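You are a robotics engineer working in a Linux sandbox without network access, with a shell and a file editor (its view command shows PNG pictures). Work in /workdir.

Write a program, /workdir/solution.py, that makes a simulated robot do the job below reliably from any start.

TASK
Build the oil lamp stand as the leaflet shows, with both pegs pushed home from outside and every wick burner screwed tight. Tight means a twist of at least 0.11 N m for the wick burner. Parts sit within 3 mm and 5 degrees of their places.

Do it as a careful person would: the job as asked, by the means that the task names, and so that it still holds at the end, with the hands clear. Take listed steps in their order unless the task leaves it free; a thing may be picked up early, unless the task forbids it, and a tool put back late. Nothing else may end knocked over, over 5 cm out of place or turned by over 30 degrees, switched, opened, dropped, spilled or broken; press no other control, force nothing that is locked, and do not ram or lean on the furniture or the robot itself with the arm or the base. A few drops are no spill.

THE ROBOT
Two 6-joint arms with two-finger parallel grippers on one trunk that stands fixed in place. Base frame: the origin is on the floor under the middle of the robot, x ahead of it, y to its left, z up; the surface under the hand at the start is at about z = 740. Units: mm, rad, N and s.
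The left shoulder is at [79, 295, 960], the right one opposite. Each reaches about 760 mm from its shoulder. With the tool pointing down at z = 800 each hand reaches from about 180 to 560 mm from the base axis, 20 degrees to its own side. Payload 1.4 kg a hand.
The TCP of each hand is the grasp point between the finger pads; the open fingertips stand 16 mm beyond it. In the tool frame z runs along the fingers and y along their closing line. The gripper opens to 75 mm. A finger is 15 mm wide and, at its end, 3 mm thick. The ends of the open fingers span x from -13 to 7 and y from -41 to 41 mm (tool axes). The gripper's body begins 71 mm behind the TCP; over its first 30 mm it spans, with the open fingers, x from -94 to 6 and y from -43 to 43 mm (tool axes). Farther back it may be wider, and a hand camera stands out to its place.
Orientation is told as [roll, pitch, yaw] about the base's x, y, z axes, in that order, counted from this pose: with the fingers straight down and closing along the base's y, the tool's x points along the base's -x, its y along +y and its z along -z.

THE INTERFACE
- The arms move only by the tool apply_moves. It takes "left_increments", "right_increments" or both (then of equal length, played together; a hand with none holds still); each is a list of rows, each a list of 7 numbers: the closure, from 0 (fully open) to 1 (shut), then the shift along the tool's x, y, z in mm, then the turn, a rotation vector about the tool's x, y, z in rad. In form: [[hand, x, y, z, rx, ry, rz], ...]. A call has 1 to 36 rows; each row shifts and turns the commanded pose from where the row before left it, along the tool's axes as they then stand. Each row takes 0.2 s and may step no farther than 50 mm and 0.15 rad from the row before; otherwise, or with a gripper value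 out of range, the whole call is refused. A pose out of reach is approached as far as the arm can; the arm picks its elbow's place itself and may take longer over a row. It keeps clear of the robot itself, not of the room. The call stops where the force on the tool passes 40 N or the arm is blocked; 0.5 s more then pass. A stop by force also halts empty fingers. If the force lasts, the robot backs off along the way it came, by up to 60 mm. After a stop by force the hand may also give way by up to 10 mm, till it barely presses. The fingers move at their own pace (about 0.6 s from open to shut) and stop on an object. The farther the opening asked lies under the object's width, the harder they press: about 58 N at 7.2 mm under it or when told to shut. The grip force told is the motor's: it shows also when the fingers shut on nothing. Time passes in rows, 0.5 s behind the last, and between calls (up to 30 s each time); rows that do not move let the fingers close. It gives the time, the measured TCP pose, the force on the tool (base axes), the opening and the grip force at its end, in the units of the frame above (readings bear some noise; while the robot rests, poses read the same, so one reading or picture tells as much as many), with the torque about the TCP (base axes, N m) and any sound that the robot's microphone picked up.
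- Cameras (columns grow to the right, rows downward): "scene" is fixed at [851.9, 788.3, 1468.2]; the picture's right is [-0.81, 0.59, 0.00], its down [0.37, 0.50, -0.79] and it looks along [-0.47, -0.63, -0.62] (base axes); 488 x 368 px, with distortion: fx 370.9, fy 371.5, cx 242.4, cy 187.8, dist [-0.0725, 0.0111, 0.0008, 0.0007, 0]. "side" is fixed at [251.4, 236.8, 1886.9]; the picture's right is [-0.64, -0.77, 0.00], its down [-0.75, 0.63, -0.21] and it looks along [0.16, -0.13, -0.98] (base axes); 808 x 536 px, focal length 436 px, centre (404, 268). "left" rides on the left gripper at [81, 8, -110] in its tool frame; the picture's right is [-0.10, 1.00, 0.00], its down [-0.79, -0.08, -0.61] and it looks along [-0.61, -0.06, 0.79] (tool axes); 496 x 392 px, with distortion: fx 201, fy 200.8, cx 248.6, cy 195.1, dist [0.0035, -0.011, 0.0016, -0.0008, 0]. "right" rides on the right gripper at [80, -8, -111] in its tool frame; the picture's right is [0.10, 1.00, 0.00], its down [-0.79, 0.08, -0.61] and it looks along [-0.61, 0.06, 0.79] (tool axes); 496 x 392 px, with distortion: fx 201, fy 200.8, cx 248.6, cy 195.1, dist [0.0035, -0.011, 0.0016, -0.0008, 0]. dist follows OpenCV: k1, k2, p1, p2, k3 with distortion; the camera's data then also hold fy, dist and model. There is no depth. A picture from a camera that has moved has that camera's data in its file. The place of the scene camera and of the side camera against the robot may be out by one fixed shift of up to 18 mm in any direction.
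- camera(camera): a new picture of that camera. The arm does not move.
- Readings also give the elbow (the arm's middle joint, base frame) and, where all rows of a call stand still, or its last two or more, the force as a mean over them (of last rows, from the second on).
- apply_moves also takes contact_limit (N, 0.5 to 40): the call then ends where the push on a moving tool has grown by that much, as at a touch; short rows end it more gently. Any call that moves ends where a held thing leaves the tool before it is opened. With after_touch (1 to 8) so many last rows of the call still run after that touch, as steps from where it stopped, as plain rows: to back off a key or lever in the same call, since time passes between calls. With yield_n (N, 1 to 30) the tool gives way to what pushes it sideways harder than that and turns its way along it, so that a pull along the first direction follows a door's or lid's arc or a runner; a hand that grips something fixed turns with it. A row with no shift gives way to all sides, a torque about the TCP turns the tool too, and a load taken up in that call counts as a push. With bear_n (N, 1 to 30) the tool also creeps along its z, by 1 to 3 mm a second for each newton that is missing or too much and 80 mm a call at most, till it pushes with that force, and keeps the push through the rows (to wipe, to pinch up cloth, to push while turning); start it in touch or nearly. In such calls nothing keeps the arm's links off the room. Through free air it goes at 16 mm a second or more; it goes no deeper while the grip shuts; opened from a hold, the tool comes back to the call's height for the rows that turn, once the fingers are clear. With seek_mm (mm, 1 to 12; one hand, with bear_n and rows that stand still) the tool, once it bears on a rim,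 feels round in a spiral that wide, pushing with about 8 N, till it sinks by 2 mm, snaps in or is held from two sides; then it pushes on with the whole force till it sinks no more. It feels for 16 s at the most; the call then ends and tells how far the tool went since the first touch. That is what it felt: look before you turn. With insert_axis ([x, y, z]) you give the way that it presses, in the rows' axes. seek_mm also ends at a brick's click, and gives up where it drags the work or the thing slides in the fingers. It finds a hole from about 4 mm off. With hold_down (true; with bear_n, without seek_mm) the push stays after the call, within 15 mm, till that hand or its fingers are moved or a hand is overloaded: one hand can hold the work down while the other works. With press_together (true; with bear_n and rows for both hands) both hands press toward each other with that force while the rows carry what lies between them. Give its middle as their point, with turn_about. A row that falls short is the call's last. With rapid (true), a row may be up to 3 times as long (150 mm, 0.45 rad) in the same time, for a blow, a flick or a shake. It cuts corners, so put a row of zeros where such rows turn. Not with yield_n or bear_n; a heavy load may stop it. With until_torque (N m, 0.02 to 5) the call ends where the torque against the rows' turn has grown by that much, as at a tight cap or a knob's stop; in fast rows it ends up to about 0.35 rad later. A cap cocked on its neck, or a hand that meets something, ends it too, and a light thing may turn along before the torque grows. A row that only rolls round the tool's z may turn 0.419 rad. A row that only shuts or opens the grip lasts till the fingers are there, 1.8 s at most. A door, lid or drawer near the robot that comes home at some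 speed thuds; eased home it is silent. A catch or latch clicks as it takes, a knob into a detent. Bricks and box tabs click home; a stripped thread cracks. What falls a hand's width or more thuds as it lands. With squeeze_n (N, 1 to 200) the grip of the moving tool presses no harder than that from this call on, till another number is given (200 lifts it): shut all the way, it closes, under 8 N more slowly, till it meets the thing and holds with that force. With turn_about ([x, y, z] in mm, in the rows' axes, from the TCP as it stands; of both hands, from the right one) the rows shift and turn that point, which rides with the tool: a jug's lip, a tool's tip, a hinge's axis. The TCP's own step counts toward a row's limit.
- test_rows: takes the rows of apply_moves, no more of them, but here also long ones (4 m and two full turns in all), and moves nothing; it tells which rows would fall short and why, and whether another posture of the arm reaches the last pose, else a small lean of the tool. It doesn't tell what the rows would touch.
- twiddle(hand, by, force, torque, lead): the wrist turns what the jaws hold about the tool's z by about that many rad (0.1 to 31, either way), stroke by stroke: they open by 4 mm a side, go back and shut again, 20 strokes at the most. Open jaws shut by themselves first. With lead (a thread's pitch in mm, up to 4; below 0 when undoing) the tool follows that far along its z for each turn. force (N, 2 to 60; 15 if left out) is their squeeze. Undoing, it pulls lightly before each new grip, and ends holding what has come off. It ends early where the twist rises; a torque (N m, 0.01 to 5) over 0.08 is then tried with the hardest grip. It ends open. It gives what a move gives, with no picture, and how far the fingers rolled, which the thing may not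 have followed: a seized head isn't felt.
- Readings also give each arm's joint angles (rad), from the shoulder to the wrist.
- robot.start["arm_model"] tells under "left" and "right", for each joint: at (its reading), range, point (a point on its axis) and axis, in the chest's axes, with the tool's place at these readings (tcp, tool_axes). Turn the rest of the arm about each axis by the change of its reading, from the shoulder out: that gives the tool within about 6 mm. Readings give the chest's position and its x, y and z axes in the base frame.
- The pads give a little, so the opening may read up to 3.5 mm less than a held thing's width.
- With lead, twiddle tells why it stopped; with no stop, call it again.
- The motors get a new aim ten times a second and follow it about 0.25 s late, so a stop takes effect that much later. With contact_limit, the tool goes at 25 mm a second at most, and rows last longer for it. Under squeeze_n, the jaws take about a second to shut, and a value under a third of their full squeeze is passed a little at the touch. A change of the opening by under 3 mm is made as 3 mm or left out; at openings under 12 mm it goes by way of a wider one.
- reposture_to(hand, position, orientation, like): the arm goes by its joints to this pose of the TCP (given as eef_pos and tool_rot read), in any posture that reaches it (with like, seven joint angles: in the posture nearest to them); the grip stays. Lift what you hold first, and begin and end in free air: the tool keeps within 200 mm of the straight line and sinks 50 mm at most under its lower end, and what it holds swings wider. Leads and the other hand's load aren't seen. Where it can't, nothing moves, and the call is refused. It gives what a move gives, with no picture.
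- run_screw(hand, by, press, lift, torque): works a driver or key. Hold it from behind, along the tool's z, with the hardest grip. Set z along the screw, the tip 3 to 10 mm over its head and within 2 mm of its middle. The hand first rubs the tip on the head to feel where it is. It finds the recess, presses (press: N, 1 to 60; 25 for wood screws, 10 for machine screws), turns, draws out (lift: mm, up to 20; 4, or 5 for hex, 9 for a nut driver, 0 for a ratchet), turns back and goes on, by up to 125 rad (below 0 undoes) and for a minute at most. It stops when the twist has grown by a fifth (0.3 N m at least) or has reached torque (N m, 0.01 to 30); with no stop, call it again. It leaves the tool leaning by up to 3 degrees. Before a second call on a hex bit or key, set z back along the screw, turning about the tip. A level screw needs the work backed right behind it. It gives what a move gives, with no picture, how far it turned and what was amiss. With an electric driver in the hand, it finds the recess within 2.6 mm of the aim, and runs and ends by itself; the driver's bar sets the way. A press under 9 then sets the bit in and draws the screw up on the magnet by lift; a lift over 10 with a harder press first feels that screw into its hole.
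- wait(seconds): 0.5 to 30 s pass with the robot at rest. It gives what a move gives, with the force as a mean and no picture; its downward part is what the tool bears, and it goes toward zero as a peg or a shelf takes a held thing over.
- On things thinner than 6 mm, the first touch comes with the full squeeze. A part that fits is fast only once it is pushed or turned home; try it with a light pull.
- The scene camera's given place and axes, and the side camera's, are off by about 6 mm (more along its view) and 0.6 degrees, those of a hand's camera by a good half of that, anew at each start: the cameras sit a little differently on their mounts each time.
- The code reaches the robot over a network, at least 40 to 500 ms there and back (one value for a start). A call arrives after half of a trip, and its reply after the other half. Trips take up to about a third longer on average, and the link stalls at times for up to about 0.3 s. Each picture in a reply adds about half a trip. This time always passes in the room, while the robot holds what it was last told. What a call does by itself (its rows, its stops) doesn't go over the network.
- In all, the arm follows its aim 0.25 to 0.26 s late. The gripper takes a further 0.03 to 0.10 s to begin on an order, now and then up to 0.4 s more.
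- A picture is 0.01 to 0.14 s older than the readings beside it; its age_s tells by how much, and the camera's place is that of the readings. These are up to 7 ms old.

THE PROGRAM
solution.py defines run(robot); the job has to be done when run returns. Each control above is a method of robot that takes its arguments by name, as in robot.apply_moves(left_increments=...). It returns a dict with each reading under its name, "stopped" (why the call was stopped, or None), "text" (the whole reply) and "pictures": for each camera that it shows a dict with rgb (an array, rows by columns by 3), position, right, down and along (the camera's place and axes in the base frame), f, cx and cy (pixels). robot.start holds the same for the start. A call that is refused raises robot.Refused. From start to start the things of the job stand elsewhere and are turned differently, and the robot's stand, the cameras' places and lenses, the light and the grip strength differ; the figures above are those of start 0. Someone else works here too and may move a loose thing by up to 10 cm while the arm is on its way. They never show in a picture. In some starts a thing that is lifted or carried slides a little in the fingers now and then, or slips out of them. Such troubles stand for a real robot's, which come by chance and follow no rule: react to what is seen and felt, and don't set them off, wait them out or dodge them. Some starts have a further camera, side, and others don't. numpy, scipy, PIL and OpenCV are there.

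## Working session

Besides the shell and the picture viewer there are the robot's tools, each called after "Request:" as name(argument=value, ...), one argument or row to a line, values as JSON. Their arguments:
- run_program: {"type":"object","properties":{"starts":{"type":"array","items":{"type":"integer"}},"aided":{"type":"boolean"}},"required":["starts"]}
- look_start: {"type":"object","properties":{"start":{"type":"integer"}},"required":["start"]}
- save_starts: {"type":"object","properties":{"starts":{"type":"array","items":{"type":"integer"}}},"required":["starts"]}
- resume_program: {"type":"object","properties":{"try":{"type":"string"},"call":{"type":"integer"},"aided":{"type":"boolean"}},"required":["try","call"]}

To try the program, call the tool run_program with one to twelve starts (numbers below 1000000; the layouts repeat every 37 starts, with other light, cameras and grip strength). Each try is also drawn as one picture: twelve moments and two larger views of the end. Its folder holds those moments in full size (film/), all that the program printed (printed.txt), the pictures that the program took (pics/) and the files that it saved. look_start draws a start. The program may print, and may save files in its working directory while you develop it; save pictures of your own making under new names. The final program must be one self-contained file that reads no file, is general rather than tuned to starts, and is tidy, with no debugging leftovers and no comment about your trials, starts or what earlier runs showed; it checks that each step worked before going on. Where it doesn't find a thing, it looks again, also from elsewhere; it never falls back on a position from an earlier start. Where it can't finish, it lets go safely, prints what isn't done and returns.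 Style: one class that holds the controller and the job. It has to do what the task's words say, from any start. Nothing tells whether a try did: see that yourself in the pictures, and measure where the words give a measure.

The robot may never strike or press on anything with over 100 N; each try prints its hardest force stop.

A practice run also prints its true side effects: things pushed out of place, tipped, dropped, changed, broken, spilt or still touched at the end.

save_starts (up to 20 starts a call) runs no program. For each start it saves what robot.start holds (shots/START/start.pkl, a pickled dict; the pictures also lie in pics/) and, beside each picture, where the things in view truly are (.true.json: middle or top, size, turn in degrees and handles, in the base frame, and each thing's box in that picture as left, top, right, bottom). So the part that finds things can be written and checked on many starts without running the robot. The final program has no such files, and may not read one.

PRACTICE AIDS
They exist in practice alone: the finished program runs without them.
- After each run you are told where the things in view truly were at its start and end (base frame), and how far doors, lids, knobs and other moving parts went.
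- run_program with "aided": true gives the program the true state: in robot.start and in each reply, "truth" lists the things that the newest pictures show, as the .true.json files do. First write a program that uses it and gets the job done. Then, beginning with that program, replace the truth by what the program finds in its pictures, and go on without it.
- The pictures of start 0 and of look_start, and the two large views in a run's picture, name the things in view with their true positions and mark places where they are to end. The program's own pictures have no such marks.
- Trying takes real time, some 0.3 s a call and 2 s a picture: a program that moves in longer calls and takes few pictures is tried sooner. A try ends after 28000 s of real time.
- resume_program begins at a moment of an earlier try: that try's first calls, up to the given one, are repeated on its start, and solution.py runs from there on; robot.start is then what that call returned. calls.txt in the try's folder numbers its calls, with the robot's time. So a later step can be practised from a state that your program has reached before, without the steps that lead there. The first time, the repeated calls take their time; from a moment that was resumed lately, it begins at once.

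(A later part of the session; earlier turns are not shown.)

```bash
cd /workdir && sed -n 1550,1600p dev/job.py; echo ......; sed -n 1915,1945p dev/job.py; echo ......; sed -n 2040,2110p dev/job.py
```

```text
        self.take(latest)
        return views

    def go_and_see(self, arms, point, nearest, taste):
        """Takes one of some arms to where it sees a point; a function rates the line of sight."""
        options, count, steepest = [], 700, 0.8 + 0.6 * ramp(point[2], 800, 950)
        floor = TABLE + max([SHAPES[kind].skin[:, 2].max() for kind in self.missing()], default=0) + 30
        for arm in arms:
            other = self.other(arm)
            screens = solids_of(self.bodies(other.load) + TRUNK + self.limbs(other, 0) * bool(other.load))
            swing = np.arctan2(*(point - shoulder(arm.side))[1::-1])
            tools = aimed(point, swing + self.random.uniform(-1.2, 1.2, count),
                          self.random.uniform(0, steepest, count))
            ranges = self.random.uniform(nearest, 450, count)
            rays = unit(self.random.uniform([-0.55, -0.6, 1], [0.1, 0.6, 1], (count, 3)))
            margins = ranges * (0.1 - rays[:, 0])  # between the point and the picture's edge
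            tools = tools @ shift(-ranges[:, None] * rays - arm.mount[:3, 3])
            joints = self.reach(arm, tools, spare=0.08)
            able = np.flatnonzero(np.isfinite(joints[:, 0]) & (tools[:, 2, 3] > floor))
            for index in able[self.clearance(arm, joints[able], OPENING, self.obstacles(arm)) > 35]:
                eye = apply(tools[index], arm.mount[None, :3, 3])[0]
                sight = unit(eye - point)
                cost = (ranges[index] + self.random.uniform(0, 120) + taste(sight) + 40 * arm.parked
                        + 400 * ramp(margins[index], 35, 5)
                        + 300 * hidden((point + 45 * sight)[None], eye, screens)[0]
                        + 300 * (np.linalg.norm(eye - self.where(arm.camera)[:3, 3]) < 90))
                options.append((cost, arm, tools[index]))
        for _, arm, tool in sorted(options, key=lambda each: each[0])[:3]:
            with contextlib.suppress(Setback):
                self.travel(arm, tool, OPENING, alone=len(arms) > 1)
                return arm
        return None

    def peek(self, point, nearest=170, taste=lambda sight: 0):
        """Looks at a point from one of the places that a hand can get to."""
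        arm = self.go_and_see(self.arms, point, nearest, taste)
        return arm and self.look(arm)

    def hunt(self):
        """Takes more views, of the likeliest places first, while parts are missing."""
        for attempt in range(12):
            if not self.missing():
                self.losses, self.ghosts = [], []
                return
            places, level = [self.where(thing)[:3, 3] for thing in self.things if not thing.trusted], TABLE
            if places and attempt % 4 < 3:
                *place, level = self.random.choice(places)
            elif self.losses and attempt % 3 < 2:
                place = self.random.choice(self.losses) + self.random.normal(0, 12 * attempt, 3)
            elif self.hints and attempt % 2:
                place = self.hints.pop()
......
                return self.set_down(arm, frames[index])
        raise Setback("there is no place for the %s" % thing.kind)

    # ------------------------------------------------------------ putting parts into their seats

    def offset(self, thing, seat):
        """How a part is shifted and turned from its seat, in the seat's axes."""
        step = difference(inverse(self.seat_pose(seat)) @ self.where(thing), np.eye(4))
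        if thing.kind in ROUND:
            step[3:] = np.cross(Z, (inverse(self.seat_pose(seat)) @ self.where(thing))[:3, 2])
        return step

    def in_place(self, thing, seat, short):
        """Whether a part is in its seat. There only the finial is still free to stand askew."""
        step = self.offset(thing, seat)
        step[2] -= np.clip(step[2], 0, short)
        degrees = min(1.8 + seat.tries / 2, 4) if thing.kind == "finial" else 7
        return (np.hypot(*step[:2]) < 3 + seat.play and abs(step[2]) < 3.5
                and np.linalg.norm(step[3:]) < np.radians(degrees))

    def sink(self, arm, seat, height, lift=0.0):
        """Moves the carried part along its way in. It is centred only where the seat does not guide it."""
        axes, offset = self.seat_pose(seat)[:3, :3], self.offset(arm.load, seat)[:3]
        way = axes @ (height * Z - offset * [seat.play > 1, seat.play > 1, 1])
        if lift:
            way[2] += lift + max(-(axes @ offset)[2], 0)
        self.glide(arm, shift(way) @ self.where(arm.tool), pace=6, learn=False)

    def feel_round(self, arm, seat, depth):
        """Slides the carried part over the rim of its seat in a spiral, till it drops in."""
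        touch = self.offset(arm.load, seat)[2]
......
                break
            self.loosen(thing, ASKEW / 2 if seat.kind == "burner" else spread(1, 0.02))
            view = self.peek(self.where(thing)[:3, 3] + 20 * Z)
            if view and not self.found(thing):
                self.measure(view, thing, spread(3, 0.06))
            supports += [thing.seen.support] if thing.seen else []
        if max(supports, default=1) < 0.42:
            self.lose(thing)
            raise Setback("the %s did not stay in its seat" % thing.kind)
        if not self.in_place(thing, seat, short):
            raise Setback("the %s does not sit right" % thing.kind)
        seat.thing, thing.seat, seat.done = thing, seat, not short
        axes = twice(self.seat_pose(seat)[:3, :3])
        information = axes @ np.linalg.inv(spread(
            [seat.play, seat.play, 0.3 + 3 * short], [0.005 + short / 800] * 2 + [1])) @ axes.T
        self.update(self.relative(thing, seat.on.thing)[1], information,
                    -information @ axes @ self.offset(thing, seat))

    def see_heading(self, finial):
        """Looks closely at the crescent, aslant from either side, where any turn of it shows."""
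        frame = self.where(finial)
        self.loosen(finial, turn_doubt(Z, 0.15))
        for side in (1, -1, 1, -1):
            self.peek(apply(frame, 160 * Z[None])[0], 120,
                      lambda sight: 500 * np.hypot(sight @ frame[:3, 0] - 0.6 * side, sight[2] / 2 - 0.2))

    def carry_out(self, move):
        self.pick(move)
        if move.end.seat:
            self.insert(move.arm, move.end.seat)
        else:
            self.set_down(move.arm, move.end.frame)

    # ------------------------------------------------------------ the rail, in both hands

    def rail_grips(self, rail, seat, bodies):
        """For each arm, a grip on its own end of the rail; None if there is no such pair."""
        options, pairs = [[], []], []
        for arm, holds in zip(self.arms, options):
            end = int(self.where(rail)[1, 0] * arm.side > 0)
            costs = (self.rate(arm, "rail", self.where(rail), bodies, 8)
                     + self.rate(arm, "rail", self.seat_pose(seat), bodies, 8, (seat.rim + 14) * Z))[:, end]
            for index in np.argsort(costs)[:min(np.isfinite(costs).sum(), 12)]:
                frame = SYMMETRIES["rail"][end] @ GRIPS["rail"][index].frame
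                tools = self.where(rail) @ frame @ shift([[0, 0, 0], [0, 0, -STANDOFF]])
                centres, radii = self.balls(arm, self.reach(arm, tools), OPENING)
                holds.append(Record(arm=arm, frame=frame, width=GRIPS["rail"][index].width, cost=costs[index],
                                    centres=np.concatenate(centres), radii=np.tile(radii, 2)))
        for one, two in itertools.product(*options):
            room = (np.linalg.norm(one.centres[:, None] - two.centres, axis=2) - one.radii[:, None] - two.radii).min()
            if room > 25:
                pairs.append((one.cost + two.cost + 60 / room, one, two))
        return min(pairs, key=lambda pair: pair[0])[1:] if pairs else None

    def pinches(self):
        return np.array([apply(self.where(arm.tool), PINCH[None])[0] for arm in self.arms])

    def move_rail(self, rail, *frames, pace=12.0):
        """Takes the rail through some poses with both hands, and looks where it got to."""
        start, before = self.where(rail), self.pinches()
        way = np.concatenate([between(*leg) for leg in zip((start, *frames), frames)])
        try:
            self.follow([(arm, self.through(arm, way @ inverse(start) @ self.where(arm.tool)))
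                         for arm in self.arms], pace, learn=False)
        finally:
            after = self.pinches()
            turn = np.cross(unit(before[0] - before[1]), unit(after[0] - after[1]))
            rail.frame = shift(after.mean(0)) @ spin(turn) @ shift(-before.mean(0)) @ rail.frame
            size = min(0.3 + np.abs(after - before).max() / 30, 2.5)
            self.loosen(rail, spread(size, np.array([1, 4, 1]) * size / 200))
        if not all(map(self.holds, self.arms)):
```

```bash
cd /workdir && sed -n 2110,2440p dev/job.py
```

```text
        if not all(map(self.holds, self.arms)):
            raise Setback("the rail slipped out")
        if not any([self.sight(arm, rail, spread(4, 0.04)) for arm in self.arms]):
            raise Setback("the rail is not seen in the hands")

    def rail_ends(self, rail, seat):
        """How far the rail's two holes are from their places."""
        holes = np.array([-X, X]) * POST_AT
        return apply(inverse(self.seat_pose(seat)) @ self.where(rail), holes) - holes

    def thread_rail(self, rail, seat):
        """Brings the rail's holes over both tenons."""
        for attempt in range(8):
            aside = shift(np.r_[self.random.normal(0, 0.25 * np.sqrt(attempt), 2), 0])
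            for _ in range(4):
                self.move_rail(rail, self.seat_pose(seat, seat.rim + 3) @ aside)
                if np.abs(self.rail_ends(rail, seat) - aside[:3, 3])[:, :2].max() < 0.7:
                    break
            self.move_rail(rail, self.seat_pose(seat, seat.rim - 6) @ aside, pace=5)
            if self.rail_ends(rail, seat)[:, 2].max() < seat.rim - 3:
                return
        raise Setback("the rail does not find the tenons")

    def let_rail_go(self):
        self.fingers(self.arms, min(max(arm.width for arm in self.arms) + 14, OPENING))
        for arm in self.arms:
            self.relax(arm)
        for arm in self.arms:
            self.back_off(arm)

    def in_the_rails_way(self, way, holds):
        """A loose part that the rail or a hand would touch as the rail goes through these poses."""
        things, skin = self.loose(), apply(way[4:], SHAPES["rail"].skin).reshape(-1, 3)
        rooms = [[distance(skin, solids_of([(thing.shape, self.where(thing))])).min() - 6 for thing in things]]
        for hold in holds:
            tools = np.concatenate([way @ hold.frame, way[[0, -1]] @ hold.frame @ shift(-STANDOFF * Z)])
            rooms.append(self.rooms(things, hold.arm, tools, hold.width + 16))
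        return things[np.min(rooms, 0).argmin()] if np.min(rooms, initial=2) < 2 else None

    def fit_rail(self, rail, seat):
        if self.where(rail)[:3, 0] @ self.seat_pose(seat)[:3, 0] < 0:
            rail.frame = rail.frame @ SYMMETRIES["rail"][1]
        holds = (self.rail_grips(rail, seat, self.bodies(rail))
                 or self.rail_grips(rail, seat, self.bodies(rail, *self.loose())))
        if not holds:
            raise Setback("no grips reach the rail")
        origin, over = self.where(rail), self.seat_pose(seat, seat.rim + 14)
        raised = shift((over[2, 3] - origin[2, 3]) * Z) @ origin
        way = np.concatenate([[origin], between(origin, raised), between(raised, over), [self.seat_pose(seat)]])
        if blocker := self.in_the_rails_way(way, holds):
            self.carry_out(self.clearing(blocker))
            return
        for hold in holds:
            self.approach(hold.arm, rail, hold.frame, min(hold.width + 16, OPENING), alone=hold is holds[0])
        self.shut_on(self.arms, rail, [hold.width for hold in holds])
        for arm in self.arms:
            arm.width = self.gap(arm)
        origin = self.where(rail)
        try:
            self.move_rail(rail, shift(20 * Z) @ origin)
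            self.move_rail(rail, raised, over, pace=20)
            self.thread_rail(rail, seat)
            for height in (20, 5, -3):
                self.move_rail(rail, self.seat_pose(seat, height), pace=8)
        except Setback:
            with contextlib.suppress(Setback):
                lifted = shift((over[2, 3] - self.where(rail)[2, 3]) * Z) @ self.where(rail)
                away = np.linalg.norm((self.where(rail) - origin)[:2, 3]) > 20
                self.move_rail(rail, *[lifted, raised] * int(away), origin)
            self.let_rail_go()
            self.lose(rail)
            raise
        self.attach(rail, seat.on.thing)
        self.loosen(rail, spread(1, 0.003))
        self.let_rail_go()
        for arm in self.arms:
            self.sight(arm, rail, spread(3, 0.02))
        self.confirm(rail, seat)

    # ------------------------------------------------------------ pegs and burners

    def squeeze_pegs(self, pushers):
        """Pushes both pegs, harder as they stop short; tells how far they are left from home."""
        force, left = 4, 20.0
        for _ in range(12):
            before = self.pinches()
            self.press([(each.arm, -force * each.out, point + 4 * self.where(each.arm.tool)[:3, 2])
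                        for each, point in zip(pushers, before)])
            closer = np.linalg.norm(before[0] - before[1]) - np.linalg.norm(np.subtract(*self.pinches()))
            felt = np.mean([self.miss(each.arm, self.seat_pose(each.seat) @ each.frame)[:3] @ -each.out
                            for each in pushers])
            if felt < -4:  # a fingertip has slid off
                break
            left, force = felt, force + 3 * (closer < 1.5)
            if force > min((7 if left < 1.5 else 13) + 4 * self.peg_pushes, 25):
                break
        return left

    def pusher(self, arm, seat, *ignored):
        """How an arm best pushes a peg; None if it cannot."""
        frame = self.seat_pose(seat)
        costs = self.rate(arm, "push", frame, self.bodies(seat.thing, *ignored), 1, 28 * frame[:3, 2])
        if np.isinf(costs.min()):
            return None
        index, turn = np.unravel_index(costs.argmin(), costs.shape)
        return Record(arm=arm, seat=seat, out=frame[:3, 2], frame=SYMMETRIES["push"][turn] @ GRIPS["push"][index].frame)

    def push_pegs(self, seats):
        """Pushes both pegs home at once, so that each hand holds the stand against the other."""
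        seats = sorted(seats, key=lambda seat: -self.seat_pose(seat)[1, 3])
        pushers = [self.pusher(arm, seat) for arm, seat in zip(self.arms, seats)]
        if None in pushers:
            movable, index = list(filter(self.within_reach, self.loose())), pushers.index(None)
            if not (each := self.pusher(self.arms[index], seats[index], *movable)):
                raise Setback("no finger reaches the end of a peg")
            tools = self.seat_pose(each.seat) @ shift([0 * Z, 28 * Z]) @ each.frame
            tools = np.concatenate([tools, tools[:1] @ shift(-STANDOFF * Z)])
            return self.carry_out(self.clearing(movable[self.rooms(movable, each.arm, tools, 2).argmin()]))
        for each in pushers:
            self.travel(each.arm, self.where(each.seat.thing) @ shift(12 * Z) @ each.frame, 0, alone=each is pushers[0])
            for away in (4, 0):
                self.look(each.arm)
                tool = self.seat_pose(each.seat, self.offset(each.seat.thing, each.seat)[2] + away) @ each.frame
                self.glide(each.arm, tool, pace=6)
                self.settle(each.arm, tool, 1.5, tries=2)
        left = self.squeeze_pegs(pushers)
        self.loosen(self.steps[0][0].thing, spread([1, 3, 0], [0, 0, 0.005]))
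        for each in pushers:
            peg = each.seat.thing
            height = np.clip(left, 0, max(self.offset(peg, each.seat)[2], 0))
            self.assume(peg, peg.parent, each.seat.frame @ shift(height * Z), spread(0.4, 0.015))
            self.loosen(peg, shift_doubt(each.out, 3))
            self.relax(each.arm)
            self.glide(each.arm, shift(15 * each.out) @ self.where(each.arm.tool) @ shift(-25 * Z))
        for each in pushers:
            self.inspect_peg(each.seat, 1.5 + self.peg_pushes / 2)
        self.peg_pushes += 1
        if not all(seat.done for seat in seats):
            raise Setback("a peg is not home yet")

    def inspect_peg(self, seat, tolerance):
        """Looks from the side how far a peg is in. One whose head is caught on the rail counts as loose."""
        peg, out, misses = seat.thing, self.seat_pose(seat)[:3, 2], 0
        for _ in range(4):
            view = self.peek(self.where(peg)[:3, 3] + 40 * out, 140, lambda sight: 400 * abs(sight @ out))
            if view and (self.found(peg) or self.measure(view, peg, shift_doubt(out, 8) + spread(0.5, 0.02))):
                break
            misses += self.amiss(peg)
        else:
            if misses > 1:
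                return self.lose(peg)
        height = self.offset(peg, seat)[2]
        seat.done = height < tolerance
        if height > seat.short + 0.5:
            self.unseat(peg)

    def screwing_grip(self, burner):
        """The arm, the grip and the two headings between which a burner is best turned."""
        options, frame = [], shift(self.seat_pose(burner.seat)[:3, 3])
        for arm in self.arms:
            costs = np.maximum(*(self.rate(arm, "burner", shift(height * Z) @ frame, self.bodies(burner), 6)
                                 for height in (0, burner.seat.short)))
            for count in range(2, 10):
                spans = np.mean([np.roll(costs, -step, 1) for step in range(count + 1)], 0) + 24 / count
                index, first = np.unravel_index(spans.argmin(), spans.shape)
                options.append((spans.min(), arm, GRIPS["burner"][index], first * np.pi / 12, count * np.pi / 12))
        cost, arm, grip, low, span = min(options, key=lambda each: each[0])
        if np.isinf(cost):
            raise Setback("no grip can turn a burner")
        return arm, grip, low + span, low

    def stroke(self, arm, tools, force, point):
        """Turns the gripped burner while bearing on it with a force, which keeps its lamp still.

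        Gives the twist at the end, or None if the robot stopped on the way.
        """
        tools = tools[np.r_[0, 0, 0, :len(tools), -1, -1, -1]]
        way = self.through(arm, tools)[1:]
        wrenches = np.column_stack([np.tile(force, (len(way), 1)), np.cross(point - tools[:, :3, 3], force)])
        bends = np.einsum("nw,nwj->nj", wrenches, jacobian(arm.side, self.true_joints(arm, way))) / STIFFNESS
        lag = np.linalg.norm((forward(arm.side, way + bends) - forward(arm.side, way))[:, :3, 3], axis=1).max()
        shares = ramp(np.arange(len(way)), -1, 2) * min(MOST_LAG / lag, 1)
        if self.send([(arm, self.with_lead(arm, way) + shares[:, None] * bends)]):
            return None
        twist = self.reading[arm.name + "_ft_torque"][2]
        self.send([(arm, np.linspace(arm.aim, arm.joints + arm.lead.mean(0), 4)[1:])])
        return twist

    def screw(self, seat):
        """Turns a burner down to its stop, and on till the twist is there or its lamp has long turned along."""
        burner, lamp = seat.thing, seat.on.thing
        arm, grip, high, low = self.screwing_grip(burner)

        def at(heading):
            centre = self.seat_pose(seat, self.offset(burner, seat)[2])[:3, 3]
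            return shift(centre) @ spin(np.asarray(heading)[..., None] * Z) @ grip.frame

        self.travel(arm, at(high) @ shift(-STANDOFF * Z), grip.width + 12)
        self.sight(arm, burner, spread(2, 0.02))
        self.settle(arm, at(high) @ shift(-STANDOFF * Z), 3, tries=1)
        self.glide(arm, at(high))
        headings, limit, stops = np.linspace(high, low, int((high - low) / 0.11) + 2), seat.turned + 45, 0
        # A slanted hand cannot bear down as hard, so at the stop it also leans the lamp on its recess.
        lean = 0.3 * at(headings)[:, :3, 2].mean(0) * [1, 1, 0]
        while seat.turned < limit and stops < 3:
            self.sight(arm, burner, spread([0.5, 0.5, 2], 0.02))
            self.settle(arm, at(high), 1.0, shift(PINCH), tries=3)
            height, start = self.offset(burner, seat)[2], self.where(arm.tool)
            at_stop = height < 0.5 + 2 * ramp(seat.turned, 22, 42)
            self.fingers([arm], 0, squeeze_n=50)
            if not -5 < self.gap(arm) - grip.width < 3:
                raise Setback("the fingers missed a burner")
            force = (11 if seat.turned < 1.5 else 26 if at_stop else 18) - 3 * stops
            twist = self.stroke(arm, at(headings), force * (at_stop * lean - Z), self.where(burner)[:3, 3])
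            angle = -difference(self.where(arm.tool), start)[5]
            self.fingers([arm], grip.width + 12)
            seat.turned, stops = seat.turned + angle, stops + (twist is None)
            seat.beyond += angle * (at_stop and twist is not None)
            burner.frame = shift(-np.clip(angle * PITCH / (2 * np.pi), 0, max(height, 0)) * Z) @ burner.frame
            self.loosen(burner, spread([0.1, 0.1, 0.5], [0.003, 0.003, 0]))
            self.loosen(lamp, spread([0.4, 0.4, 0.05], [0.004, 0.004, 0]))
            seat.done = seat.beyond > (3 if twist and twist > 0.2 else 10)
            if seat.done:
                break
            self.follow([(arm, self.through(arm, at(headings[::-1])))], 30)
        self.glide(arm, at(low if seat.done else high) @ shift(-STANDOFF * Z))
        if not seat.done:
            raise Setback("a burner does not get tight")

    # ------------------------------------------------------------ the job

    def rescue(self, step):
        """A move aside for a later part that the growing stand would shut in, if there is one."""
        fixed = self.bodies(*self.loose(), *self.loose("rail"))
        for index in range(self.steps.index(step) + 1, len(self.steps)):
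            kinds = {seat.kind for seat in self.steps[index]}
            for thing in [thing for thing in self.loose() if thing.kind in kinds]:
                if self.start_of(thing, fixed + self.planned(self.steps[:index + 1])).best.min() > 10:
                    with contextlib.suppress(Setback):
                        return self.next_move([thing], [])
        return None

    def advance(self, step):
        """Does the next thing that a step of the leaflet needs."""
        free = [seat for seat in step if not seat.thing]
        placed = [seat for seat in step if seat.thing and not seat.done]
        things = self.loose(*{seat.kind for seat in free})
        things = [thing for thing in things if thing.parent] or things  # one that sits badly goes first
        if placed and placed[0].kind == "burner":
            self.screw(placed[0])
        elif not free:
            self.push_pegs(step)
        elif not things:
            raise Setback("the %s is not found" % free[0].kind)
        elif free[0].kind == "base":
            free[0].thing, things[0].seat, free[0].done = things[0], free[0], True
        elif len(free) == len(step) and (move := self.rescue(step)):
            self.carry_out(move)
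        elif free[0].kind == "rail":
            self.fit_rail(things[0], free[0])
        elif things[0].parent and not self.within_reach(things[0]):
            self.confirm(things[0], min(free, key=lambda seat: np.linalg.norm(self.offset(things[0], seat)[:3])))
        else:
            self.carry_out(self.next_move(things, free))

    def let_go(self, arm):
        """Frees a hand after a setback; what it still holds goes back to where it came from."""
        if arm.load and not self.holds(arm):
            self.lose(arm.load)
            arm.load = None
        self.relax(arm)
        if arm.load:
            with contextlib.suppress(Setback):
                self.draw_out(arm)
            self.put_back(arm)
        elif not arm.parked:
            if self.reading[arm.name + "_finger_force"] > 3:
                self.fingers([arm], self.gap(arm) + 12)
            with contextlib.suppress(Setback):
                self.back_off(arm)

    def recover(self):
        if self.upset:
            self.mishaps += [self.where(arm.tool) for arm in self.arms if not arm.parked]
            for arm in self.arms:
                self.let_go(arm)
        self.upset = False
        for _ in self.hunt():
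            pass
        self.note_clutter(self.heights)

    def build(self):
        """Works on the first unfinished step till none is left, or one fails too often."""
        setbacks = [0] * len(self.steps)
        for _ in range(150):
            undone = [index for index, step in enumerate(self.steps) if not all(seat.done for seat in step)]
            if not undone or setbacks[undone[0]] > 11:
                return
            try:
                if not self.mapped:
                    self.survey()
                if self.upset or self.missing():
                    self.recover()
                self.advance(next(step for step in self.steps if not all(seat.done for seat in step)))
            except Exception as setback:  # whatever it was, the hands are freed and the step is tried anew
                print("Setback:", setback)
                setbacks[undone[0]] += 1
                self.upset = True

    def finish(self):
        """Leaves the hands empty and clear, and tells what is not done."""
        for arm in self.arms * 2:  # a second time, in case the first did not work
                if self.upset:
                    self.let_go(arm)
                self.park(arm)
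        undone = [seat.kind for seat in self.seats() if not seat.done]
        print("Not done: " + ", ".join(undone) if undone else "The lamp stand is built.")


def run(robot):
    job = LampStand(robot)
    job.build()
    job.finish()
```

```bash
cd /workdir && cp dev/job.py solution.py && cp dev/job.py dev/job_039.py && python3 -c "
for s in [20006,30029,40033,50031,60016,70010,81234,92345,123456,234567,345678,456789]: print(s,s%37,end='; ')"; df -h /workdir | tail -1; free -m
```

```text
20006 26; 30029 22; 40033 36; 50031 7; 60016 2; 70010 6; 81234 19; 92345 30; 123456 24; 234567 24; 345678 24; 456789 24; /dev/vda        252G   11G   71G  13% /
               total        used        free      shared  buff/cache   available
Mem:            3984         440        3416          13         421        3543
Swap:              0           0           0
```

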